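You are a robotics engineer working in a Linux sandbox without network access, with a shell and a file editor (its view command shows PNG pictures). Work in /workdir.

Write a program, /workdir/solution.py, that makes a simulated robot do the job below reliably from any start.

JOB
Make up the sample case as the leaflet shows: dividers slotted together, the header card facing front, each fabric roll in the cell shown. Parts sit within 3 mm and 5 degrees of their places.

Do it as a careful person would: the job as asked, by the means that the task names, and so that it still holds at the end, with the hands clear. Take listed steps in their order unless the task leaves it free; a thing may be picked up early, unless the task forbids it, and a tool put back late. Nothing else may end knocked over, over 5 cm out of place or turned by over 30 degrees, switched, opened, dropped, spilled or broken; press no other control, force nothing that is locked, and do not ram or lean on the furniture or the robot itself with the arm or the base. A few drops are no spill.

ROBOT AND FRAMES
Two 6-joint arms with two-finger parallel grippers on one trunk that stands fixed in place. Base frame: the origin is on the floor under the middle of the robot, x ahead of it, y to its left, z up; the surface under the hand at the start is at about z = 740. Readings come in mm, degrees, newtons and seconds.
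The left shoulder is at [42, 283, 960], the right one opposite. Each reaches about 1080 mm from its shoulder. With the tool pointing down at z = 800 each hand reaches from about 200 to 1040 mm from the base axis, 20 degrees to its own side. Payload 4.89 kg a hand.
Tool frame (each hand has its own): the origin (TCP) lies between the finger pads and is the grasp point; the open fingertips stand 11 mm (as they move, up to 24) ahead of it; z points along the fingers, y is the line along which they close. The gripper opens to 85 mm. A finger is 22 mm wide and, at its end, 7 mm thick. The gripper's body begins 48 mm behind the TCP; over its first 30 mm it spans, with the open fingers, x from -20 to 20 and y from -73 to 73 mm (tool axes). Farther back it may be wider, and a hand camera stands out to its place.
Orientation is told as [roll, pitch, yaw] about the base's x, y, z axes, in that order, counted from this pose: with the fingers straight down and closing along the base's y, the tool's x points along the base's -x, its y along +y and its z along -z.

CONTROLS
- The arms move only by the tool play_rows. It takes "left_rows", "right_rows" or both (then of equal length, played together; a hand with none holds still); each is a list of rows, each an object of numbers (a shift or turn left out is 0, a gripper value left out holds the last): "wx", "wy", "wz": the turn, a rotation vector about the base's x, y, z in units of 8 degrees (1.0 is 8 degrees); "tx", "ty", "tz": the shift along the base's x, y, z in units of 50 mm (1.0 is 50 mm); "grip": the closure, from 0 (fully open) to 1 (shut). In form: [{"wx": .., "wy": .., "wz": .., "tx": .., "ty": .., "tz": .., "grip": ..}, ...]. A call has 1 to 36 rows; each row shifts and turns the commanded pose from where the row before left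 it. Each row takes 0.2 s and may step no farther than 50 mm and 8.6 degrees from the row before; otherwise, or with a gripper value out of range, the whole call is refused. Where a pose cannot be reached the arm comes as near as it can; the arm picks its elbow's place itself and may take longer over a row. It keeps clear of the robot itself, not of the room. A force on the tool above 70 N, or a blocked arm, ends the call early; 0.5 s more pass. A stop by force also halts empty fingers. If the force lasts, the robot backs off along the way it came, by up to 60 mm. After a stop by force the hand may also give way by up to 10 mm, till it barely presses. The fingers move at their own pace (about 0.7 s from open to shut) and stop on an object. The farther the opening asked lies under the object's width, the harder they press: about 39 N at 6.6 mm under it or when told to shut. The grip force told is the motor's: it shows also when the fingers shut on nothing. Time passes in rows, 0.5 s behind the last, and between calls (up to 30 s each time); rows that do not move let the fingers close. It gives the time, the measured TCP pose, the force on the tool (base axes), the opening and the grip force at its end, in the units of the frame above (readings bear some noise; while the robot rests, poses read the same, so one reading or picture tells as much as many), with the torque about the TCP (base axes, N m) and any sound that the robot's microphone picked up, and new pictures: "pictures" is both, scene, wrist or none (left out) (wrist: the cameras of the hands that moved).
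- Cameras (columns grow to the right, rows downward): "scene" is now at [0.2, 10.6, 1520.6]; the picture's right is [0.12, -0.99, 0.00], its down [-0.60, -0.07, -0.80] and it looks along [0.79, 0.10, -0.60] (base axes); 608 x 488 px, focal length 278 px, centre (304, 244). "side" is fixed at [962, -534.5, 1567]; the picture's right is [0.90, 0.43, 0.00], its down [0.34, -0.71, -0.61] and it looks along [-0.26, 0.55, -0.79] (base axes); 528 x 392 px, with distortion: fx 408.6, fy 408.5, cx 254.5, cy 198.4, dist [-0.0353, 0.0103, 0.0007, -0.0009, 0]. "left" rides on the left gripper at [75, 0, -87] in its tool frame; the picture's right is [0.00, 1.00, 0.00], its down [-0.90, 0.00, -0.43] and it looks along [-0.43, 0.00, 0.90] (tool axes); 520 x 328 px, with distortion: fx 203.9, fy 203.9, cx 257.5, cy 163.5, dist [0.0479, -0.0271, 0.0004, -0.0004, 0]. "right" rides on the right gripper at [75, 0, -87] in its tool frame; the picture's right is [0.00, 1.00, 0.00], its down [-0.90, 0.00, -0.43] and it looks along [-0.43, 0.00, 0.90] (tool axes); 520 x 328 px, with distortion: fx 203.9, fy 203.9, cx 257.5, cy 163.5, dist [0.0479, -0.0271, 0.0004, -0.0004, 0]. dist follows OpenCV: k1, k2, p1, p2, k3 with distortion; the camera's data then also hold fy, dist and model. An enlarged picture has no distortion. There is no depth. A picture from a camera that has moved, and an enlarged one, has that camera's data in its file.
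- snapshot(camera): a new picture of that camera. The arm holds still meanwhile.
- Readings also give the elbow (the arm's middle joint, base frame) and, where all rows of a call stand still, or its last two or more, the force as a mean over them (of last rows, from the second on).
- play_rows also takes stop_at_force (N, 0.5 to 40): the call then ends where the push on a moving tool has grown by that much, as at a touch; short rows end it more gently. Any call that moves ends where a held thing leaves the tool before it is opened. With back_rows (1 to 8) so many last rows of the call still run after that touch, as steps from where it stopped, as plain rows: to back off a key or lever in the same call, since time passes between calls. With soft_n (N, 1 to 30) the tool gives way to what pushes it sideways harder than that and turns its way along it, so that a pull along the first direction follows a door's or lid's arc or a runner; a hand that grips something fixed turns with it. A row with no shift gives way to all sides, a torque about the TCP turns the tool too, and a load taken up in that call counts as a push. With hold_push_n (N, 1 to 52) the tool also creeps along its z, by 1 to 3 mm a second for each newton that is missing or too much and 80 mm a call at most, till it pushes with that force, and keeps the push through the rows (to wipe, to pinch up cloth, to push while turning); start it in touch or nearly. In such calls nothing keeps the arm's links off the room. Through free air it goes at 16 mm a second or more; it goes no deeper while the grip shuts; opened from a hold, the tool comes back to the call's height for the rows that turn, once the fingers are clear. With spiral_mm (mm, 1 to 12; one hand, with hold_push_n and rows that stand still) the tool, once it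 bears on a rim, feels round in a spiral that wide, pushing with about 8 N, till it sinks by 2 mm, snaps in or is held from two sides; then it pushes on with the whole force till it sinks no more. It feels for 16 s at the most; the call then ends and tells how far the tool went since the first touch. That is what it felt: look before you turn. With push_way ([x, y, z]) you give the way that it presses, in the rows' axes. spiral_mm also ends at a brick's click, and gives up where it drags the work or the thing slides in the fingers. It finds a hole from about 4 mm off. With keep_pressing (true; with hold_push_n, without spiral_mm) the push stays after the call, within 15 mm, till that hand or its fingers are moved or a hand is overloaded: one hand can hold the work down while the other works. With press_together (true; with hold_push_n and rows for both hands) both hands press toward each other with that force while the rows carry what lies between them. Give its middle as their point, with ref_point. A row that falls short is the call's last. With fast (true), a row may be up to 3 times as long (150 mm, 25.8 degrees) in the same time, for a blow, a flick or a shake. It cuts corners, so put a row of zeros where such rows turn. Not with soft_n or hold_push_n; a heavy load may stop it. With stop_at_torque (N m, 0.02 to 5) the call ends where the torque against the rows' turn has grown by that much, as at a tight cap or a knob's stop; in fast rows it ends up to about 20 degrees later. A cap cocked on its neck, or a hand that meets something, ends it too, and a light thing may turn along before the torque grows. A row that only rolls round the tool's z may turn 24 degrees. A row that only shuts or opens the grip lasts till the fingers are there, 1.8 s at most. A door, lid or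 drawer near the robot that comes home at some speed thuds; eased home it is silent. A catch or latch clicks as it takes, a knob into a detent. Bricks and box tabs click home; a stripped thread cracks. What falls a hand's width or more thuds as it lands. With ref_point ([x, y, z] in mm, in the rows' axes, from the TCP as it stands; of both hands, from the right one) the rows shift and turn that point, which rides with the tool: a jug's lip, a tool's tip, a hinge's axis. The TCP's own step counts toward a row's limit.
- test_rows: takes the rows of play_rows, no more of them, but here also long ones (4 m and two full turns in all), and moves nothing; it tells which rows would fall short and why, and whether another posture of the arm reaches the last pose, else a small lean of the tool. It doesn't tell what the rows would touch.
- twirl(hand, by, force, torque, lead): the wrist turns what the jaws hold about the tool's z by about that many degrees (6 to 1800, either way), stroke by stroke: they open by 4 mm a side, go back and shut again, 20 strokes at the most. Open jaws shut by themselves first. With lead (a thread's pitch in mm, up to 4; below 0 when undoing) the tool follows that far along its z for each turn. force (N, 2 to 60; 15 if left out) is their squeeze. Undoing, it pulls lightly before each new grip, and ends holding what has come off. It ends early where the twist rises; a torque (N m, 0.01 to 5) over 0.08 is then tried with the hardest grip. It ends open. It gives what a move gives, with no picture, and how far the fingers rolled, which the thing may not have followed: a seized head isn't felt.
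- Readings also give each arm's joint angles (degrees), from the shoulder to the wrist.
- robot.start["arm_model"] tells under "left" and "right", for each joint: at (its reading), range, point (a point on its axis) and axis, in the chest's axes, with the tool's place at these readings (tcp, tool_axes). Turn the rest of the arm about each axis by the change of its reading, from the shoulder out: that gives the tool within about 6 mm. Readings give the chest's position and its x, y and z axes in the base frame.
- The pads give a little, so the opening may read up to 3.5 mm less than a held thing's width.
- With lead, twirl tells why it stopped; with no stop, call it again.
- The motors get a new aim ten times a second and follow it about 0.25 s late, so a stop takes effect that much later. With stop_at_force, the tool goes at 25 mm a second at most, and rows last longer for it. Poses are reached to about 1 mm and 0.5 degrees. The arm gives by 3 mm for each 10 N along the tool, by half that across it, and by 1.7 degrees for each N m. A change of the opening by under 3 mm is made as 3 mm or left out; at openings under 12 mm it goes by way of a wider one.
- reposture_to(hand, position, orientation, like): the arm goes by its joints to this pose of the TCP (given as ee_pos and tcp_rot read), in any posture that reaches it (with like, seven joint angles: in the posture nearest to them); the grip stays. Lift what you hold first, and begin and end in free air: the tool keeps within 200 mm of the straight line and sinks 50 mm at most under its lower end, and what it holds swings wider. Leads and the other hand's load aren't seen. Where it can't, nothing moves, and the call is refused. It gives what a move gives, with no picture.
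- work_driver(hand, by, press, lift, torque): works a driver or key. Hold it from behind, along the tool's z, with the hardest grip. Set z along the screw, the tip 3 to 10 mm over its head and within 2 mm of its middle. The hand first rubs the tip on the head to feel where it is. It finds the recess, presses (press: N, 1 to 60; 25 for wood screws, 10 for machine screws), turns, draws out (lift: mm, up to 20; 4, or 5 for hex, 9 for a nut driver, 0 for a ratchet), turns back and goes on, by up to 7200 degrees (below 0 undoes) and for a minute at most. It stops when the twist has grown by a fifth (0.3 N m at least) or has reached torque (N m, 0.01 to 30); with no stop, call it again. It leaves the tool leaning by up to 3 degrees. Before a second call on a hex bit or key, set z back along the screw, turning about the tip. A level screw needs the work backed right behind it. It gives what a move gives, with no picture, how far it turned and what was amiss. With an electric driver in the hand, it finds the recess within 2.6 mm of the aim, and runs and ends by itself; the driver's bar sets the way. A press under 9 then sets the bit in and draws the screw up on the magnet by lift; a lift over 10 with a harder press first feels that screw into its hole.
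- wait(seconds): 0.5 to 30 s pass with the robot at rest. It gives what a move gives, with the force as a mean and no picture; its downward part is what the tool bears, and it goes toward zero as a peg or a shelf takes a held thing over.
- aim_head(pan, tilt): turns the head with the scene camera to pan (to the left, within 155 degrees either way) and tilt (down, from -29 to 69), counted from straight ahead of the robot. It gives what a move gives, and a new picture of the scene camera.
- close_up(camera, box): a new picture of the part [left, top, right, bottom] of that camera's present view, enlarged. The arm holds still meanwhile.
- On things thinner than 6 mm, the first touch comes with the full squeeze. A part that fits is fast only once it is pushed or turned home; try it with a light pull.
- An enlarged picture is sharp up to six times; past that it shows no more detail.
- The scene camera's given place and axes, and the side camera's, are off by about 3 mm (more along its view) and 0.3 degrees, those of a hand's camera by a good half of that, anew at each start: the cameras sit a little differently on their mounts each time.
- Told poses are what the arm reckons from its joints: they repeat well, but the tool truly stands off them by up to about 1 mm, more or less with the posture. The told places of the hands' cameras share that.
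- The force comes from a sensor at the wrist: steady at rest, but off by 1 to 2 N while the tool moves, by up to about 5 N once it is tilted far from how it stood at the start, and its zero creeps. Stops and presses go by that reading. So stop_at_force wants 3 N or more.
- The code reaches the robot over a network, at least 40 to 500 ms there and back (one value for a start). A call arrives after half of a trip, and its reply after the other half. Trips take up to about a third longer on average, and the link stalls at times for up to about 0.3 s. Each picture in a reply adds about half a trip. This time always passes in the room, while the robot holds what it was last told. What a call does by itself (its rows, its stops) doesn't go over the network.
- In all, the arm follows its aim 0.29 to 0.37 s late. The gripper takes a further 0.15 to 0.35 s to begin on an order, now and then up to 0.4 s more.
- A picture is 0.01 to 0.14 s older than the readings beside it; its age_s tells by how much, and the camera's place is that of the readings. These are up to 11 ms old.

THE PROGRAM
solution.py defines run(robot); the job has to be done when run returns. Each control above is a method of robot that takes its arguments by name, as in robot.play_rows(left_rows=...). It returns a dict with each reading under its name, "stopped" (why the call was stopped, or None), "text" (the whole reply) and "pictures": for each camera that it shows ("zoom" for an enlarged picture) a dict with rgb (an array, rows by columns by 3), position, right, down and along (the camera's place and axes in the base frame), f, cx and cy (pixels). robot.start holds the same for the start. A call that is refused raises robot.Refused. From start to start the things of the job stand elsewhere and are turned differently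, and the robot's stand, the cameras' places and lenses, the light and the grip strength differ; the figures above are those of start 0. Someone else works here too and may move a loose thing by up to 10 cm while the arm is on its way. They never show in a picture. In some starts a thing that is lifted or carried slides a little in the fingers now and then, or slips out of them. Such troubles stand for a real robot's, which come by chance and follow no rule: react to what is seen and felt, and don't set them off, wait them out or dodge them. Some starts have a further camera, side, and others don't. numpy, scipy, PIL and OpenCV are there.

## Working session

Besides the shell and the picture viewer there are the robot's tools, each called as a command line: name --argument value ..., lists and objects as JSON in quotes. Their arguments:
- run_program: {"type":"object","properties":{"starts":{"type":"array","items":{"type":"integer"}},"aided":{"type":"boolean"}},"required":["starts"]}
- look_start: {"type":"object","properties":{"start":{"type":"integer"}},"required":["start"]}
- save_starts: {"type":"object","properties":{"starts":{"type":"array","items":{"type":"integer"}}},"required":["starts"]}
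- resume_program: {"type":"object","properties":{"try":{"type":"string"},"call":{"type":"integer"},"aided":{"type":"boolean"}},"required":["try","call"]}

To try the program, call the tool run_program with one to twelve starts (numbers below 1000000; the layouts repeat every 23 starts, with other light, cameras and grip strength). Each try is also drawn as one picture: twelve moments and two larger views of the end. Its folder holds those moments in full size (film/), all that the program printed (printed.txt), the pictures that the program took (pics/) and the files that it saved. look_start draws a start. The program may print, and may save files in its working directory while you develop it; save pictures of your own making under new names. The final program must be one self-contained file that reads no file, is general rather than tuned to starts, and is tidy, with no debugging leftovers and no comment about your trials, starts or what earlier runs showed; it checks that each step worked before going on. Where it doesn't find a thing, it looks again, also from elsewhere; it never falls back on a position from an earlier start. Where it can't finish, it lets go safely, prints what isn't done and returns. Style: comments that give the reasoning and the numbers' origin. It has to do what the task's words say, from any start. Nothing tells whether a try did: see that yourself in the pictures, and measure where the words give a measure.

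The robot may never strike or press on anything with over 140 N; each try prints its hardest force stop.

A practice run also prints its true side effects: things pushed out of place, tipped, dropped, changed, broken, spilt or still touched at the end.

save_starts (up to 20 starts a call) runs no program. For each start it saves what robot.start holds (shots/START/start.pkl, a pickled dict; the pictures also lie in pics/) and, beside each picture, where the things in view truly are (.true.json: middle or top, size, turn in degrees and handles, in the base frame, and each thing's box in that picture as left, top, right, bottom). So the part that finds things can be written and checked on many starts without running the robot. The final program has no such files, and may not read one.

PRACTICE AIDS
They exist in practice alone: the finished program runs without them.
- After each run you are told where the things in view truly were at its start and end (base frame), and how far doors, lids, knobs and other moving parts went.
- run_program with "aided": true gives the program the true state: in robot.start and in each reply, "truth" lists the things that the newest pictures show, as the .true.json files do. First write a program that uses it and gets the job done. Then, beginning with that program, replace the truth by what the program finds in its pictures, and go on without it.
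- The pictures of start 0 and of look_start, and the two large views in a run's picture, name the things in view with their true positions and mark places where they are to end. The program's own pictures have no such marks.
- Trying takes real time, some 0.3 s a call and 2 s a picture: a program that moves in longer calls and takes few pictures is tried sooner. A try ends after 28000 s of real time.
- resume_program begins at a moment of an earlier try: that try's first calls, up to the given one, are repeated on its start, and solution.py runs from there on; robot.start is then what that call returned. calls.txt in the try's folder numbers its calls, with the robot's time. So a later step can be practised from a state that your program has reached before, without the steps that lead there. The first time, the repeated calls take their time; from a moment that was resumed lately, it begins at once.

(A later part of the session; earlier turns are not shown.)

```bash
cd /workdir && cat src/50_arm.py src/60_plan.py
```

```text
# ---------------------------------------------------------------- the arms

# From robot.start['arm_model']: the first joints' axes, upper arm plus forearm,
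# how far the wrist stands beside them, and the last two links.
SHOULDER = {'left': np.array([60.0, 420.0, 960.0]), 'right': np.array([60.0, -420.0, 960.0])}
ARM_LENGTH, WRIST_ASIDE, WRIST_LINK, TOOL_LENGTH = 817.0, 134.0, 100.0, 242.0
WRIST_RANGE = 165.0                # the last joint turns 175 degrees either way
# Here neither arm stands between the head and the table.
PARKED = {'left': (430.0, 480.0, 1060.0), 'right': (430.0, -520.0, 1060.0)}


def tool_pose(position, yaw, lean=0.0):
    """A hand's pose is x, y, z, roll, pitch, yaw as the robot tells them.  With
    a lean the fingers point forward along `yaw`, and still close level."""
    return np.array([*position, 0.0, -lean, yaw])


def tool_axes(pose):
    return turn('z', pose[5]) @ turn('y', pose[4]) @ turn('x', pose[3]) @ np.diag([-1.0, 1.0, -1.0])


def shifted(pose, shift):
    return pose + np.append(shift, np.zeros(3))


def pitched(pose, point, degrees):
    """The pose, turned about the level line through `point` along which the fingers close."""
    spin = turn('z', pose[5]) @ turn('y', degrees) @ turn('z', -pose[5])
    return np.append(point + spin @ (pose[:3] - point), pose[3:] + (0.0, degrees, 0.0))


def arm_plane(side, wrist):
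    """The heading (in radians) of the upright plane in which an arm bends."""
    aside = np.arcsin(WRIST_ASIDE / np.maximum(np.hypot(wrist[..., 0], wrist[..., 1]), WRIST_ASIDE))
    return np.arctan2(wrist[..., 1], wrist[..., 0]) + (aside if side == 'left' else -aside)


def slack(side, positions, pointing=-UP):
    """How much of the arm's length is to spare with the TCP at these places."""
    wrist = positions - TOOL_LENGTH * pointing - SHOULDER[side]
    plane = arm_plane(side, wrist)
    normal = np.stack([-np.sin(plane), np.cos(plane), 0 * plane], -1)
    end = wrist - WRIST_LINK * unit(np.cross(pointing, normal))
    return ARM_LENGTH - np.sqrt((end ** 2).sum(-1) - (end * normal).sum(-1) ** 2)


def reaches(side, pose, spare=5.0):
    pointing = tool_axes(pose)[:, 2]
    plane = np.degrees(arm_plane(side, pose[:3] - TOOL_LENGTH * pointing - SHOULDER[side]))
    return slack(side, pose[:3], pointing) >= spare and abs(pose[5] - plane) <= WRIST_RANGE


def drawn_in(side, pose, spare=3.0):
    """The pose, drawn toward the shoulder as far as is needed to reach it."""
    for _ in range(3):
        missing = max(spare - slack(side, pose[:3], tool_axes(pose)[:, 2]), 0.0)
        pose = shifted(pose, missing * unit((SHOULDER[side] - pose[:3]) * (1, 1, 0)))
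    return pose


def between(a, b, step, degrees=8.0):
    """Evenly spaced poses after a, up to b."""
    n = int(max(np.linalg.norm((b - a)[:3]) / step, np.linalg.norm((b - a)[3:]) / degrees)) + 1
    return [a + (b - a) * k / n for k in range(1, n + 1)]


@functools.lru_cache(None)
def hand_skin(gap, step):
    points = np.vstack([box.skin(step) for box in hand_boxes(gap)])
    return points[points[:, 2] > -135]             # the rest stays above everything


def clearance(pose, points, things):
    """The least distance from points that ride with the tool to these things."""
    points = points @ tool_axes(pose).T + pose[:3]
    points = points[points[:, 2] < points[:, 2].min() + 170]
    return min([points[:, 2].min() - TABLE] + [thing.distance(points).min() for thing in things])


def zoom(robot, camera, whole, point, radius):
    """An enlarged picture round a point; `whole` is the camera's present view."""
    size = np.array([whole.width, whole.height], float)
    ring = whole.project(point + radius * np.vstack([whole.axes[:2], -whole.axes[:2]]))
    half = size * np.clip((np.ptp(ring, axis=0) / size).max() / 2, 1 / 12, 0.5)
    low = np.clip((ring.min(0) + ring.max(0)) / 2 - half, 0, size - 2 * half)
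    return robot.close_up(camera=camera, box=[float(v) for v in (*low, *(low + 2 * half))])['pictures']['zoom']


class Arm:
    def __init__(self, robot, side):
        self.robot, self.side = robot, side
        self.read(robot.start)
        self.aim = self.pose.copy()                # the commanded pose, which the rows start from
        self.mount = np.zeros(6)
        self.calibrated = False
        self.held = 0.0                            # the width of what the fingers hold
        self.load = np.zeros((0, 3))               # and its outline, in the tool's frame
        self.lens = robot.start['pictures'][side]
        self.mat = View(self.lens).mat_colour()
        self.camera = {k: (np.array(self.lens[k]) - (self.pose[:3] if k == 'position' else 0)) @ tool_axes(self.pose)
                       for k in ('position', 'right', 'down', 'along')}

    def read(self, reply):
        def reading(name):
            return np.array(reply[f'{self.side}_{name}'], float)

        self.t, self.text = reply['t'], reply['text']
        self.pose = np.append(reading('ee_pos'), reading('tcp_rot'))
        joints = reading('joint angles')
        # The first and the last joint tell which full turn the yaw is in.
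        rough = (joints[6] - joints[0]) * (1 if self.side == 'left' else -1)
        self.pose[5] = rough + wrap(self.pose[5] - rough)
        self.gap, self.force, self.torque = float(reading('finger_gap')), reading('ft_force'), reading('wrist_torque')

    def play(self, poses, gap=None, **options):
        """One row for each pose.  Gives why the robot stopped early, if it did."""
        for first in range(0, len(poses), 36):
            rows = []
            for pose in poses[first:first + 36]:
                spin = Rotation.from_matrix(tool_axes(pose) @ tool_axes(self.aim).T).as_rotvec(degrees=True)
                row = dict(zip(('tx', 'ty', 'tz', 'wx', 'wy', 'wz'), [*(pose - self.aim)[:3] / 50, *spin / 8]))
                if gap is not None:
                    row['grip'] = 1 - gap / 85
                rows.append({k: float(v) for k, v in row.items()})
                self.aim = pose
            reply = self.robot.play_rows(**{f'{self.side}_rows': rows}, **options)
            self.read(reply)
            if reply['stopped']:
                self.aim = self.pose.copy()
            if gap is None and self.held and (self.gap < self.held / 2 or 'left the tool' in (reply['stopped'] or '')):
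                say('DROP', self.side, self.pose, 'from', self.taken, reply['t'] - self.taken_at, reply['stopped'], reply.get('sound'))
                self.open(self.gap + 16)
                raise Trouble(f'the {self.side} hand lost what it held')
            if reply['stopped']:
                return reply['stopped']
        if np.linalg.norm((self.aim - self.pose)[:3]) > 4:         # the joints may still be catching up
            self.read(self.robot.wait(seconds=0.5))
        self.short = np.linalg.norm((self.aim - self.pose)[:3])
        # The joints stick, so the tool may rest this far from its aim, but no farther.
        play = np.array([1.0, 1.0, 1.0, 0.6, 0.6, 0.6])
        self.aim = self.pose + np.clip(self.aim - self.pose, -play, play)
        return None

    def move(self, *goals, step=40.0, gap=None):
        """Through free air, by way of these poses."""
        corners = [self.aim] + list(goals)
        poses = [drawn_in(self.side, p) for a, b in zip(corners, corners[1:]) for p in between(a, b, step)]
        stopped = self.play(poses, gap)
        if stopped or self.short > 8:
            say('SHORT', self.side, self.pose, poses[-1], self.text[-500:])
            raise Trouble(f'the {self.side} hand did not get there: {stopped or "it fell short"}')

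    def settle(self, goal):
        """The joints stick within a millimetre of their aim, so aim past the goal
        by what is still missing."""
        for _ in range(4):
            miss = goal - self.pose
            if np.abs(miss[:2]).max() < 0.35 and np.abs(miss[3:]).max() < 0.3:
                break
            self.move(self.aim + miss * (1, 1, 0, 1, 1, 1))

    def feel_to(self, goal, force=5.0, step=4.0):
        """Slowly to `goal`, ending at a touch.  Gives how far above it the tool then is."""
        self.play(between(self.aim, goal, step), stop_at_force=force)
        return float(self.pose[2] - goal[2])

    def feel(self, shift, force=5.0, step=4.0):
        return self.feel_to(shifted(self.aim, shift), force, step)

    def open(self, gap):
        self.held = 0.0
        self.play([self.aim], gap)

    def close(self, thing, width, opening):
        """Takes hold of a thing this wide, or else opens again."""
        self.play([self.aim], 0.0)
        if abs(self.gap - width) > 1.5 + 0.05 * width:
            gap = self.gap
            self.open(opening)
            raise Trouble(f'the {self.side} fingers closed to {gap:.0f} mm, not {width:.0f}')
        self.held, self.load = width, (thing.skin(10.0) - self.pose[:3]) @ tool_axes(self.pose)
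        self.taken, self.taken_at = self.pose[:3], self.t

    def predicted_view(self):
        axes = tool_axes(self.pose)
        return View({**self.lens, **{k: axes @ v + (self.pose[:3] if k == 'position' else 0)
                                     for k, v in self.camera.items()}})

    def look(self, point=None, radius=None, blockers=()):
        """The hand camera's picture: enlarged round a point, or else whole."""
        if point is None:
            picture = self.robot.snapshot(camera=self.side)['pictures'][self.side]
        else:
            picture = zoom(self.robot, self.side, self.predicted_view(), point, radius)
        return View(picture, self.mount, self.outline() + list(blockers), self.mat)

    def outline(self):
        """What of the hand can be in its own camera's way."""
        return hand_boxes(self.gap, self.pose[:3], tool_axes(self.pose))[:-2]


# ---------------------------------------------------------------- planning

# Where the flat parts go in the case: kind, x, y, and the hand's yaw against the
# case's.  The hand's camera then looks along the part, from the right or the front.
SEATS = (('long', LONG_X[0], 0.0, 90.0), ('long', LONG_X[1], 0.0, 90.0),
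         ('card', CARD_X, 0.0, 90.0),
         ('cross', CELL_X[1], CROSS_Y[0], 0.0), ('cross', CELL_X[1], CROSS_Y[1], 0.0))
# The slot that each is taken from.  The card leaves the block before the cross
# dividers, as it stands where the gripper has to be for them.
TAKEN_FROM = (0, 1, 4, 3, 2)
PART_DEPTH = 16.0                  # of the fingertips under a flat part's top
CARD_TILT = -25.0                  # a lean toward the left shoulder adds 50 mm of reach

# The cells, numbered like DISCS, are filled away from the card and from the left.
# A hand that leans in from the front right then has no roll under it.
CELLS = np.array([(x, y, 0.0) for x in CELL_X for y in CELL_Y])
FILL_ORDER = (0, 1, 3, 2, 4, 6, 5, 7, 8)
ROLL_DEPTH = 15.0                  # of the fingertips under a roll's top
LEANS = (28.0, 34.0, 14.0, 0.0)    # more would bring the camera down onto other rolls
# A fallen roll takes other leans too.  Held crosswise it can only be laid down again.
CROSSWISE = 90.0
ALL_LEANS = LEANS + (45.0, -14.0, -28.0, -45.0)
PICK_GAP, RELEASE_GAP = 52.0, 46.0
# There is room for the fingers in the corners of a cell.
CELL_YAWS = (40.0, 45.0, 50.0, -40.0, -45.0, -50.0, 135.0, -135.0)

# The middles of the front and side walls, and the hand's yaw to pinch each.
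WALLS = ((-79.5, 0.0, 90.0), (CELL_X[1], 80.5, 0.0), (CELL_X[1], -80.5, 0.0))
WALL_GAP = 30.0


def tip_pose(tip, yaw, lean, gap):
    """The hand's pose that has the fingertips at `tip`."""
    pose = tool_pose(tip, yaw, lean)
    return shifted(pose, -fingertip(gap) * tool_axes(pose)[:, 2])


def part_grip(kind, top, yaw):
    """The hand's pose on a flat part whose top's middle is `top`.  A cross divider is
    taken 6 mm past its middle: its near end then lies beyond the camera, like a
    long one's, and shows as a sharp edge."""
    past = 6.0 * way(yaw) if kind == 'cross' else 0.0
    return tip_pose(top + past - PART_DEPTH * UP, yaw, CARD_TILT if kind == 'card' else 0.0, THICK)


def seat_edges(seat):
    """The edges of a flat part's top when it is in place, in the case's frame."""
    kind, x, y, yaw = seat
    return top_edges(kind, 0.0, FLOOR + SIZE[kind][1]).at((x, y, yaw - 90))


def seat_box(case, seat):
    kind, x, y, yaw = seat
    length, height = SIZE[kind]
    return Box((-length / 2, -THICK / 2, FLOOR), (length / 2, THICK / 2, FLOOR + height),
               placed(case, (x, y, 0.0)), turn('z', case[2] + yaw))


def roll_grip(top, yaw, lean):
    """The hand's pose on a standing roll whose top's middle is `top`."""
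    if lean == CROSSWISE:
        return tip_pose(top - ROLL_H / 2 * UP + 7.0 * way(yaw), yaw, lean, 2 * ROLL_R)
    return tip_pose(top - ROLL_DEPTH * UP - 1.5 * way(yaw), yaw, lean, 2 * ROLL_R)


def roomiest(side, poses, gap, things, enough=8.0):
    """Of these poses, the one in reach with most room round the hand on its way
    down, and that room.  The first with `enough` room will do."""
    best = (-99.0, None)
    for pose in poses:
        if reaches(side, shifted(pose, 40 * UP), 4.0):
            near = [thing for thing in things if thing.distance(pose[:3]) < 190]
            room = min(clearance(shifted(pose, up * UP), hand_skin(gap, 4.0), near) for up in (0, 40))
            if room > best[0] + 0.5:
                best = (room, pose)
            if room >= enough:
                break
    return best


def free_grips(side, roll, lean):
    """Grips on a roll with which the hand leans so once the roll is upright.  One
    that stands can be taken from all sides, best from the shoulder's.  One that has
    fallen is taken across its width with the fingers closing level."""
    outward, top = heading(roll.middle - SHOULDER[side]), roll.middle + ROLL_H / 2 * UP
    if not roll.tilt:
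        return [roll_grip(top, outward + 10.0 * k, lean) for k in sorted(range(-12, 13), key=abs)]
    grips = [pitched(roll_grip(top, outward + wrap(heading(sign * end.axis) - outward), lean), end.middle, sign * end.tilt)
             for end in (roll, Roll(roll.middle, -roll.axis)) for sign in (1, -1)]
    # At a greater lean the wrist would come down among the things on the table.
    return [grip for grip in grips if abs(grip[4]) <= 52]


def block_pull(block, slots):
    """How far the block has to come along its own x to bring these parts in reach."""
    for pull in np.arange(0.0, 250.0, 5.0):
        if all(reaches('left', part_grip(RACKED[slot][0], placed(block, racked_top(slot) + (-pull, 0.0, 35.0)),
                                         block[2] + 90), 8.0) for slot in slots):
            return pull
    raise Trouble('the block is out of reach')


def case_slack(xy, yaw):
    """The least slack of either arm in the work on a case that stands so: it is
    least above the parts and the cells at the back."""
    poses = [('left', part_grip(kind, np.array([x, y, LIP + SIZE[kind][1] + 10]), turned))
             for kind, x, y, turned in SEATS]
    poses += [('right', roll_grip(cell + (FLOOR + 2 * ROLL_H + 10) * UP, 40.0, LEANS[0])) for cell in CELLS[:3]]
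    ground = np.concatenate([xy, 0 * xy[..., :1]], -1)
    return np.min([slack(side, ground + placed((0, 0, yaw), pose[:3]), turn('z', yaw) @ tool_axes(pose)[:, 2])
                   for side, pose in poses], 0)


def rectangle_distance(points, low, high):
    middle, half = (np.array(high) + low) / 2, (np.array(high) - low) / 2
    d = np.abs(points - middle) - half
    return np.hypot(*np.maximum(d, 0).T).T + np.minimum(d.max(-1), 0)


def outline(pose, low, high):
    """Points, 12 mm apart, along the sides of a rectangle in a thing's plan."""
    corners = np.array([low, (low[0], high[1]), high, (high[0], low[1]), low], float)
    sides = [np.linspace(a, b, int(np.linalg.norm(b - a) / 12) + 1, endpoint=False)
             for a, b in zip(corners, corners[1:])]
    return np.vstack(sides) @ turn('z', pose[2])[:2, :2].T + pose[:2]


def wall_grip(case, wall, lean):
    return tip_pose(placed(case, (*wall[:2], RIM - PART_DEPTH)), case[2] + wall[2], lean, CASE_Y - INNER_Y)


def drag_room(xy, yaw, marks, wall=(0.0, 0.0)):
    """How far each of `marks` (points in the plan) is from a case at xy and yaw,
    or from the finger that stands outside this wall of it."""
    local = (marks - xy[..., None, :]) @ turn('z', yaw)[:2, :2]
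    return np.minimum(rectangle_distance(local, (-CASE_X, -CASE_Y), (CASE_X, CASE_Y)),
                      np.linalg.norm(local - 1.2 * np.array(wall[:2]), axis=-1) - 12)


def case_routes(case, fixed, rolls, edge, side, lean):
    """Ways for an arm to drag the case to where it faces the robot within both arms'
    reach, the cheapest first, each as (wall, poses of the case).  It has to keep off
    the points `fixed` and behind the table's front edge; rolls are only costly
    to run into, as they can be set aside.  The search runs over a lattice of
    poses, 8 mm by 8 mm by 6 degrees (which moves a wall's middle by 8 mm too),
    and a step costs more the closer it comes to something."""
    ticks, never = 8.0 * np.arange(-25, 26), 1e6
    xy = np.stack(np.meshgrid(case[0] + ticks, case[1] + ticks, indexing='ij'), -1)
    span = 36 if abs(wrap(case[2])) > 45 else 10
    yaws = wrap(case[2]) + 6.0 * np.arange(-span, span + 1)
    start, routes = (span, 25, 25), []
    askew = np.abs(wrap(yaws) - 5)[:, None, None]
    ready = np.array([case_slack(xy, yaw) >= 12 for yaw in yaws]) & (askew <= 25)
    inside = np.array([xy[..., 0] - np.abs(way(yaw)[:2]) @ (CASE_X, CASE_Y) - edge + 10 for yaw in yaws])
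    lengths = np.linalg.norm(np.indices((3, 3, 3)) - 1, axis=0)
    for wall in WALLS:
        grips = [wall_grip((0.0, 0.0, yaw), wall, lean) for yaw in yaws]
        spare = np.array([slack(side, np.dstack([xy, 0 * xy[..., 0]]) + grip[:3], tool_axes(grip)[:, 2])
                          for grip in grips])
        if spare[start] < 8:
            continue
        free = np.minimum(inside, [drag_room(xy, yaw, fixed, wall).min(-1) for yaw in yaws])
        room = np.minimum(free, [drag_room(xy, yaw, rolls, wall).min(-1, initial=99) - ROLL_R for yaw in yaws])
        toll = np.where((free >= min(free[start], 6)) & (spare >= 3), (np.clip(22 - room, 0, 22) / 6) ** 2, never)
        cost, before = np.full(toll.shape, never), None
        cost[start] = 0.0
        while before is None or (cost < before - 0.01).any():
            before = cost
            cost = np.minimum(cost, ndimage.grey_erosion(cost, structure=-lengths, mode='nearest') + toll)
        # Of the goals, those are better that stand square and have room all round.
        total = np.where(ready & (free > 10), cost + 0.3 * np.clip(35 - room, 0, 35) + 0.1 * askew, never)
        for goal in np.argwhere((total == ndimage.minimum_filter(total, 5)) & (total < never)):
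            cells = [goal]
            while cost[tuple(cells[-1])] > 0:
                around = np.clip(cells[-1] + np.argwhere(lengths > 0) - 1, 0, np.array(cost.shape) - 1)
                around = around[cost[tuple(around.T)] < cost[tuple(cells[-1])]]
                cells.append(around[np.argmin(cost[tuple(around.T)] + np.linalg.norm(around - cells[-1], axis=1))])
            routes.append((total[tuple(goal)], wall, np.array([(*xy[i, j], yaws[k]) for k, i, j in cells[::-1]])))
    return [route[1:] for route in sorted(routes, key=lambda route: route[0])]
```

```bash
cd /workdir && sed -n 1,400p src/70_job.py
```

```text
# ---------------------------------------------------------------- the job

LOW = TABLE + ROLL_H + 15                          # what is carried stays above the rolls
HIGH = SLOT_FLOOR + SIZE['card'][1] + 18           # and an empty hand above the card
ROLLS_AREA = np.array([820.0, -100.0, TABLE + ROLL_H])     # the middle of the mat's right half
# Of the 3 mm that a part may be off, a quarter is left for the error of measuring.
TOLERANCE = 2.25


def calibrate(views, fits):
    """A hand camera's mount, and the case's pose, from fits of the case in pictures
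    that were taken with the wrist turned different ways.  The priors are the errors
    that the task gives for the mount and for each pose of the arm."""
    def misses(x):
        found = [x[3:9] / (2, 2, 2, 0.2, 0.2, 0.2), x[9:] / 0.4]
        for view, fit, shift in zip(views, fits, x[9:].reshape(-1, 3)):
            view.remount(x[3:9])
            points = CASE_EDGES.at(x[:3]).points + shift
            off = ((view.project(points) - fit.pixels) * fit.normals).sum(1) * view.mm_per_pixel(points)
            found.append(off[fit.good])
        return np.concatenate(found)

    x = least_squares(misses, np.append(fits[0].value[:3], np.zeros(6 + 3 * len(views)))).x
    say('shifts', x[9:])
    if min(fit.support for fit in fits) < 0.6 or np.abs(x[9:]).max() > 1.5:
        raise Trouble('the case moved while it was looked at')
    return x[3:9], np.append(x[:3], 0.0)


class Job:
    def __init__(self, robot):
        self.robot = robot
        self.left, self.right = Arm(robot, 'left'), Arm(robot, 'right')
        self.head = View(robot.aim_head(pan=0, tilt=42)['pictures']['scene'])
        self.scene_shift = None                    # the head camera's error, once a hand has looked too
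        self.edge = self.case = self.block = self.leaflet = None
        self.colours = None                        # of the roll that belongs in each cell
        self.racked = []                           # the block's slots that still hold a part
        self.lifted = set()                        # the slots whose part has been out of them
        self.fitted = []                           # the seats that are done
        self.rolls = {}                            # cell: where its roll is, while it isn't done
        self.filled = []                           # the cells that are done
        self.troubles = 0                          # since the last step that worked
        self.pulled = 0.0                          # how far the block has been drawn in

    # ------------------------------------------------------------ moving about

    def things(self, without=None):
        """All that a hand could hit or that could hide something."""
        found = case_boxes(self.case) + block_boxes(self.block, self.racked) + [leaflet_box(self.leaflet)]
        return found + self.contents(without) + [roll for cell, roll in self.rolls.items() if cell != without]

    def contents(self, without=None):
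        return ([seat_box(self.case, seat) for seat in self.fitted if seat != without]
                + [self.home(cell) for cell in self.filled if cell != without])

    def tall_things(self):
        """All but the case and its dividers, on which a roll may have fallen."""
        cards = [seat_box(self.case, seat) for seat in self.fitted if seat[0] == 'card']
        return cards + [self.home(cell) for cell in self.filled] + list(self.rolls.values()) + [leaflet_box(self.leaflet)]

    def home(self, cell):
        return Roll.standing(placed(self.case, CELLS[cell]), FLOOR)

    def travel(self, arm, goal, gap=None):
        """Up, across and down, with the other arm out of the way.  A load goes no
        higher than it must, so that little happens if it slips."""
        if np.linalg.norm((goal - arm.aim)[:2]) < 12 and np.abs(goal - arm.aim)[3:].max() < 8:
            return arm.move(goal, gap=gap)
        if goal[0] != PARKED[arm.side][0]:
            self.park(self.right if arm is self.left else self.left)
        points = np.vstack([hand_skin(PICK_GAP, 12.0)] + ([arm.load] if arm.held else []))
        for level in np.linspace(LOW, HIGH, 5) if arm.held else [HIGH]:
            ends = [shifted(pose, max(level - pose[2] - (points @ tool_axes(pose)[2]).min(), 0.0) * UP)
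                    for pose in (arm.aim, goal)]
            if level == HIGH or all(clearance(drawn_in(arm.side, pose), points, self.things()) > 9
                                    for pose in between(*ends, 12.0)):
                return arm.move(*ends, goal, gap=gap)

    def park(self, arm):
        if np.linalg.norm(arm.pose[:3] - PARKED[arm.side]) > 10:
            self.travel(arm, tool_pose(PARKED[arm.side], 0.0))

    def let_go(self, arm):
        """Sets a load that can't be put in its place down on what is under it."""
        if arm.held:
            arm.feel((TABLE - arm.aim[2]) * UP)
            arm.open(arm.gap + 16)

    # ------------------------------------------------------------ looking

    def vantages(self, point, radius):
        """Pictures of a part of the table: the head's, then each hand's from high up.
        When a step has failed twice, the head may have misled it, and a hand looks first."""
        point = np.array(point, float)
        hands = sorted((self.left, self.right), key=lambda arm: np.linalg.norm(point - SHOULDER[arm.side]))
        for arm in [None] + hands if self.troubles != 2 else [hands[0], None, hands[1]]:
            yield self.look_down(arm, point, radius, 1080.0) if arm else self.look_from_head(point, radius)

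    def look_from_head(self, point, radius):
        self.park(self.left)
        self.park(self.right)
        view = View(zoom(self.robot, 'scene', self.head, point, radius))
        if self.scene_shift is not None:
            view.remount(np.append(view.told_axes @ self.scene_shift, np.zeros(3)))
        return view

    def look_down(self, arm, point, radius, height, blockers=(), turned=0.0):
        # The camera stands 75 mm behind the fingers and looks 25 degrees forward.
        outward = heading(point - SHOULDER[arm.side]) + turned
        above = tool_pose((*(point - (0.75 * height - 680) * way(outward))[:2], height), outward)
        self.travel(arm, drawn_in(arm.side, above, 20.0), gap=85.0)
        return arm.look(point, radius, blockers)

    def survey(self):
        """Finds everything on the table afresh."""
        self.racked = [slot for seat, slot in zip(SEATS, TAKEN_FROM) if seat not in self.fitted]
        for view in self.vantages((800, 20, RIM), 440):
            self.edge = find_table_edge(view) if self.edge is None else self.edge
            leaflet, clearness = find_leaflet(view, np.array([1080.0, -50.0]), 300)
            if clearness > 0.65:
                self.leaflet = leaflet
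            # The card hides the lip, so the case's way round is then known only from before.
            fit = find_case(view, np.array([800.0, 30.0]), 260,
                            self.case[2] + np.arange(-42.0, 43.0, 3.0) if self.fitted else ALL_ROUND)
            say('leaflet', self.leaflet, clearness, 'edge', self.edge, 'case', fit.value, fit.support, fit.wood)
            if self.leaflet is not None and fit.support > (0.5 if self.filled else 0.7):
                self.case = fit.value
                break
        else:
            raise Trouble('the case or the leaflet is not to be seen')
        for view in self.vantages((800, 270, RIM), 260) if self.racked else ():
            fit = self.fit_block(view, np.array([800.0, 270.0]), 230, np.arange(-70.0, 71.0, 2.0))
            say('block', fit.value, fit.support, fit.agree)
            if fit.support > 0.55:
                self.block = fit.value
                break
        else:
            if self.racked:
                raise Trouble('the block is not to be seen')
        if self.colours is None:
            self.read_leaflet()
        else:
            self.find_rolls()

    def standing_rolls(self, view):
        """The rolls that stand on the table in this picture, and their colours."""
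        spots = spot_rolls(view, ROLLS_AREA, 380)
        say('spots', [round(s, 2) for _, s in spots[:12]])
        rolls = [roll for roll, score in spots
                 if score > 0.7 and drag_room(self.case[:2], self.case[2], roll.middle[None, :2])[0] > 10]
        return rolls, np.array([roll_colour(view, roll) for roll in rolls])

    def read_leaflet(self):
        """Gives each cell the roll whose colour is most like that of its disc."""
        for view in self.vantages(ROLLS_AREA, 320):
            rolls, colours = self.standing_rolls(view)
            if len(rolls) >= len(CELLS):
                break
        else:
            raise Trouble('a roll is not to be seen')
        for view in self.vantages(placed(self.leaflet, on_sheet(*DISCS[4])), 220):
            leaflet = find_leaflet(view, placed(self.leaflet, on_sheet(*DISCS[4])), 40)[0]
            view.blockers += case_boxes(self.case) + block_boxes(self.block, self.racked) + rolls
            discs = disc_colours(view, leaflet)
            # One hidden disc gets the roll that is left over.
            cost = np.array([np.zeros(len(rolls)) if d is None else tint_distance(colours, d) for d in discs])
            cells, chosen = linear_sum_assignment(cost)
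            say('discs', cost[cells, chosen], np.sort(cost, 1)[:, 1])
            if sum(d is None for d in discs) <= 1 and cost[cells, chosen].max() < 0.45:
                self.colours, self.rolls = colours[chosen], {cell: rolls[k] for cell, k in enumerate(chosen)}
                return
        raise Trouble("the leaflet's plan can't be read")

    def find_rolls(self):
        """Finds the rolls that aren't done, by their colours.  One that does not
        stand where it stood before is then looked at from near by."""
        before, self.rolls = self.rolls, {}
        for view in self.vantages(ROLLS_AREA, 380):
            missing = [cell for cell in FILL_ORDER if cell not in self.filled and cell not in self.rolls]
            seen = {}
            for roll, colour in zip(*self.standing_rolls(view)):
                misfits = tint_distance(self.colours, colour)
                if misfits.min() < 0.25 and colour.any():      # no two rolls are more alike than that
                    seen.setdefault(int(misfits.argmin()), roll)
            for cell in set(missing) & set(seen) & set(before):
                if np.linalg.norm(seen[cell].middle - before[cell].middle) < 12:
                    self.rolls[cell] = seen[cell]
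            hand = view.blockers
            for cell in (cell for cell in missing if cell not in self.rolls):
                view.blockers = hand + self.tall_things()
                roll, support = ((seen[cell], 1.0) if cell in seen else
                                 find_fallen_roll(view, self.colours[cell], ROLLS_AREA, 380, self.case))
                say('rough', cell, roll.middle, roll.tilt, support)
                keep('lost', view, self.left, colour=self.colours[cell], case=self.case)
                if support > 0.5:
                    self.inspect_roll(cell, roll.middle)
            if len(self.rolls) + len(self.filled) == len(CELLS):
                return
        raise Trouble('a roll is not to be seen')

    def inspect_roll(self, cell, near):
        """Measures from above how a roll has come to rest."""
        arm = self.right if near[1] < 200 else self.left
        view = self.look_down(arm, near, 100, 960.0, self.tall_things())
        keep('inspect', view, arm, colour=self.colours[cell], case=self.case, near=near)
        roll, support = find_fallen_roll(view, self.colours[cell], near, 80, self.case)
        say('INSPECT', cell, roll.middle, roll.tilt, support)
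        if support < 0.6:
            return
        roll = Roll(roll.middle, UP if roll.tilt < 8 else roll.axis * np.sign(roll.axis[2]))
        inside = drag_room(self.case[:2], self.case[2], roll.middle[None, :2])[0] < 0
        if not roll.tilt and roll.top[2] < FLOOR + ROLL_H + 6:
            roll = Roll.standing(roll.middle, FLOOR if inside else TABLE)
        if np.linalg.norm(roll.middle - self.home(cell).middle) < 6:
            self.filled.append(cell)
        else:
            self.rolls[cell] = roll

    def over_case(self, arm, turned=0.0):
        """Takes a hand to where its camera sees all of the case."""
        yaw = heading(origin_of(self.case) - SHOULDER[arm.side]) + turned
        pose = tool_pose(placed(self.case, (0, 0, 940.0)) - 15 * way(yaw), yaw)
        self.travel(arm, drawn_in(arm.side, pose, 8.0), gap=85.0)

    def see_case(self, arm, blockers=()):
        """Measures the case from where the hand is, and gives the picture."""
        tall = [thing for thing in self.contents() if isinstance(thing, Roll) or thing.half[2] > 30]
        view = arm.look(placed(self.case, (0, 0, RIM)), 130, tall + list(blockers))
        dividers = sum((seat_edges(seat) for seat in self.fitted if seat[0] != 'card'), Edges())

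        def refined(guess):
            return fit_case(view, guess, more=dividers, height=0.1 if arm.calibrated else 2.0)

        fit = refined(self.case)
        if fit.support < 0.8:
            near = find_case(view, self.case, 20, self.case[2] + np.arange(-6.0, 7.0, 2.0))
            fit = max(fit, refined(near.value), key=lambda fit: fit.support)
        say('see_case', fit.value, fit.value[:3] - self.case[:3], 'support', fit.support, fit.good.sum())
        if fit.support < 0.65 or fit.error[:2].max() > 0.3:
            keep('moved', view, arm, case=self.case)
            fit = find_case(arm.look(blockers=blockers), self.case, 130, self.case[2] + np.arange(-45.0, 46.0, 3.0))
            self.case = fit.value if fit.support > 0.5 else self.case
            raise Trouble('the case is not where it was')
        self.case = fit.value
        return view

    def first_look(self):
        """Sets the head's camera right by the left hand's view of the case."""
        seen = self.case
        self.over_case(self.left)
        fit = find_case(self.left.look(placed(seen, (0, 0, RIM)), 150), seen, 24)
        say('first', fit.value, fit.value - seen, fit.support)
        if fit.support < 0.7:
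            raise Trouble('the case is not where it was seen')
        self.case = fit.value
        middle = placed(self.case[:3], (CELL_X[1], 0, RIM))
        self.scene_shift = middle - placed(seen, (CELL_X[1], 0, RIM))
        # An error in the head's height had moved everything along its line of sight.
        sight = middle - self.head.eye
        shift = self.scene_shift - self.scene_shift[2] / sight[2] * sight
        self.edge, self.block, self.leaflet = self.edge + shift[0], self.block + shift, self.leaflet + shift
        self.rolls = {cell: Roll(roll.middle + shift, roll.axis) for cell, roll in self.rolls.items()}

    def calibrate(self, arm):
        views, fits = [], []
        for turned in np.array([135.0, 45.0, -45.0, -135.0]) * (-1 if arm is self.left else 1):
            self.over_case(arm, turned)
            views.append(arm.look(placed(self.case, (0, 0, RIM)), 125, self.contents()))
            near = find_case(views[-1], self.case, 12, self.case[2] + np.arange(-2.0, 3.0, 2.0))
            fits.append(fit_case(views[-1], near.value))
        arm.mount, self.case = calibrate(views, fits)
        arm.mat, arm.calibrated = views[1].mat_colour(), True
        say('mount', arm.side, arm.mount, self.case, [round(fit.support, 2) for fit in fits])

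    # ------------------------------------------------------------ the case

    def block_room(self):
        """The outline of the room that the block needs, with its way in and back."""
        pull = block_pull(self.block, self.racked)
        return outline(self.block, (-BLOCK_X - pull, -80), (BLOCK_X + self.pulled, 80)), pull

    def case_is_workable(self):
        marks, pull = self.block_room()
        return (abs(wrap(self.case[2])) < 35 and case_slack(self.case[:2], self.case[2]) >= 3
                and (not pull or drag_room(self.case[:2], self.case[2], marks).min() > 3))

    def plan_drag(self):
        """The arm, the wall, the case's poses and the hand's for a drag.  The
        hand leans only where it needs the reach."""
        fixed = np.vstack([self.block_room()[0], outline(self.leaflet, (0, -SHEET[0] / 2), (10, SHEET[0] / 2))])
        rolls = np.array([roll.middle[:2] for roll in self.rolls.values()]).reshape(-1, 2)
        tall = block_boxes(self.block, self.racked) + [leaflet_box(self.leaflet)]
        points = hand_skin(WALL_GAP, 8.0)
        for lean, arm in itertools.product((0.0, -25.0, 25.0), (self.left, self.right)):
            for wall, route in case_routes(self.case, fixed, rolls, self.edge, arm.side, lean):
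                for turned in (0.0, 180.0, -180.0, 360.0, -360.0):
                    poses = [wall_grip(pose, (*wall[:2], wall[2] + turned), -lean if turned % 360 else lean)
                             for pose in route]
                    if (all(reaches(arm.side, pose, 2.0) and clearance(pose, points, tall) > 5 for pose in poses)
                            and clearance(poses[0], points, self.contents()) > 2):
                        return arm, wall, route, poses
        raise Trouble('there is no room to bring the case within reach')

    def drag_case(self):
        """Draws the case, by a wall, to where it faces the robot within reach."""
        arm, wall, route, poses = self.plan_drag()
        say('route', arm.side, wall, route[0], route[-1], len(route), poses[0])

        def room(marks):
            return np.min([drag_room(pose[:2], pose[2], marks, wall) for pose in route], 0) - ROLL_R

        for cell, roll in list(self.rolls.items()):
            if room(roll.middle[None, :2])[0] < 4 or clearance(poses[0], hand_skin(WALL_GAP, 8.0), [roll]) < 3:
                say('ASIDE', cell)
                if not self.set_aside(cell, room):
                    raise Trouble("a roll stands in the case's way")
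                return
        self.travel(arm, drawn_in(arm.side, shifted(poses[0], 70 * UP)), gap=WALL_GAP)
        self.see_case(arm)
        if np.linalg.norm(self.case[:2] - route[0][:2]) > 6:
            raise Trouble('the case has been moved')
        arm.move(shifted(poses[0], 25 * UP))
        if arm.feel(-25 * UP, 8.0) > 3:
            raise Trouble('the fingers met the rim')
        arm.close(case_boxes(self.case)[0], CASE_Y - INNER_Y, WALL_GAP)
        try:
            # The lattice's corners are rounded off, and a row is half a step.
            smooth = ndimage.uniform_filter1d(np.array(poses[:1] + poses + poses[-1:]), 3, axis=0, mode='nearest')
            arm.play([pose for a, b in zip(smooth, smooth[1:]) for pose in between(a, b, 12.0, 7.0)])
        finally:
            arm.open(WALL_GAP)
        self.case = np.array([*route[-1][:2], wrap(route[-1][2]), 0.0])
        arm.move(shifted(arm.aim, 70 * UP))
        self.see_case(arm)

    # ------------------------------------------------------------ the flat parts

    def slot_grip(self, slot):
        kind, x = RACKED[slot]
        return part_grip(kind, placed(self.block, (x, 0.0, racked_top(slot)[2])), self.block[2] + 90)

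    def fit_block(self, view, middle, half, yaws):
        """A part that has been lifted before may be back in its slot, or gone."""
        fillings = {tuple(self.racked), tuple(slot for slot in self.racked if slot not in self.lifted)}
        return max((find_block(view, slots, middle, half, yaws) for slots in fillings),
                   key=lambda fit: fit.support * fit.agree)

    def see_block(self, slot):
        """Measures the block from above one of its slots, and gives the picture."""
        view = self.left.look(placed(self.block, racked_top(slot) + (0, -20, 0)), 110)
        fit = self.fit_block(view, self.block, 24, self.block[2] + np.arange(-4.0, 5.0, 2.0))
        say('block', fit.value, fit.value - self.block, fit.support, fit.agree)
        keep(f'rack{slot}', view, self.left, block=fit.value)
        if fit.support < 0.5:
            raise Trouble('the block is not where it was')
        self.block = fit.value
        return view

    def take_part(self, slot):
        """Grips the part that stands in this slot of the block, and gives whether there is one."""
        arm, kind = self.left, RACKED[slot][0]
        # The card leans in its slot: the fingers open wider and set it upright.
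        gap = 34.0 if kind == 'card' else 22.0
        self.travel(arm, drawn_in('left', shifted(self.slot_grip(slot), 45 * UP)), gap=gap)
        if not part_shows(self.see_block(slot), self.block, slot):
            if slot not in self.lifted:
                raise Trouble(f'{PART_NAMES[kind]} is not in its slot')
            return False
        arm.move(shifted(self.slot_grip(slot), 22 * UP))
        if arm.feel(-22 * UP) > 4:
            raise Trouble(f'the fingers met the top of the {kind} part')
        arm.close(racked_box(self.block, slot), THICK, gap)
        return True

    def slide_block(self, pull):
        """Moves the block toward the robot by the part that the hand holds."""
        self.left.move(shifted(self.left.aim, -pull * way(self.block[2])), step=12.0)
        self.pulled += pull
        self.block = self.block - pull * way(self.block[2])

    def lower_part(self, kind, home, depth, asides):
        """Feeds the held part into a slot `depth` deep, in which the hand's pose is
        to be `home`.  `asides` are the offsets across the slot for each try."""
        arm, along, across = self.left, way(home[5]), way(home[5] + 90)
        arm.move(shifted(home, (depth + 20) * UP))
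        # A part that has slid down in the fingers gets there that much sooner.
        ready = depth + 5 if arm.feel(-15 * UP) < 1.5 else arm.pose[2] - home[2] + 5
        nudge = step = 0.0
        for aside in asides:
            arm.move(np.array([*arm.aim[:2], home[2] + ready, *arm.aim[3:]]), step=12.0)
            arm.settle(shifted(home, nudge * along + aside * across + ready * UP))
            nudge, force, torque = (arm.pose - home)[:3] @ along, arm.force, arm.torque
            say('low hover', (arm.pose - home)[:3] @ turn('z', home[5]), (arm.pose - home)[3:])
            # A groove's flare takes a firm push; the card would only turn in the fingers.
            if arm.feel(-14 * UP, 6.0 if kind == 'card' else 12.0, 2.0) < 2:
                arm.feel((home[2] - 1 - arm.aim[2]) * UP, 14.0, 3.0)
                if arm.pose[2] - home[2] < min(depth - 6, PART_DEPTH - 2):
```

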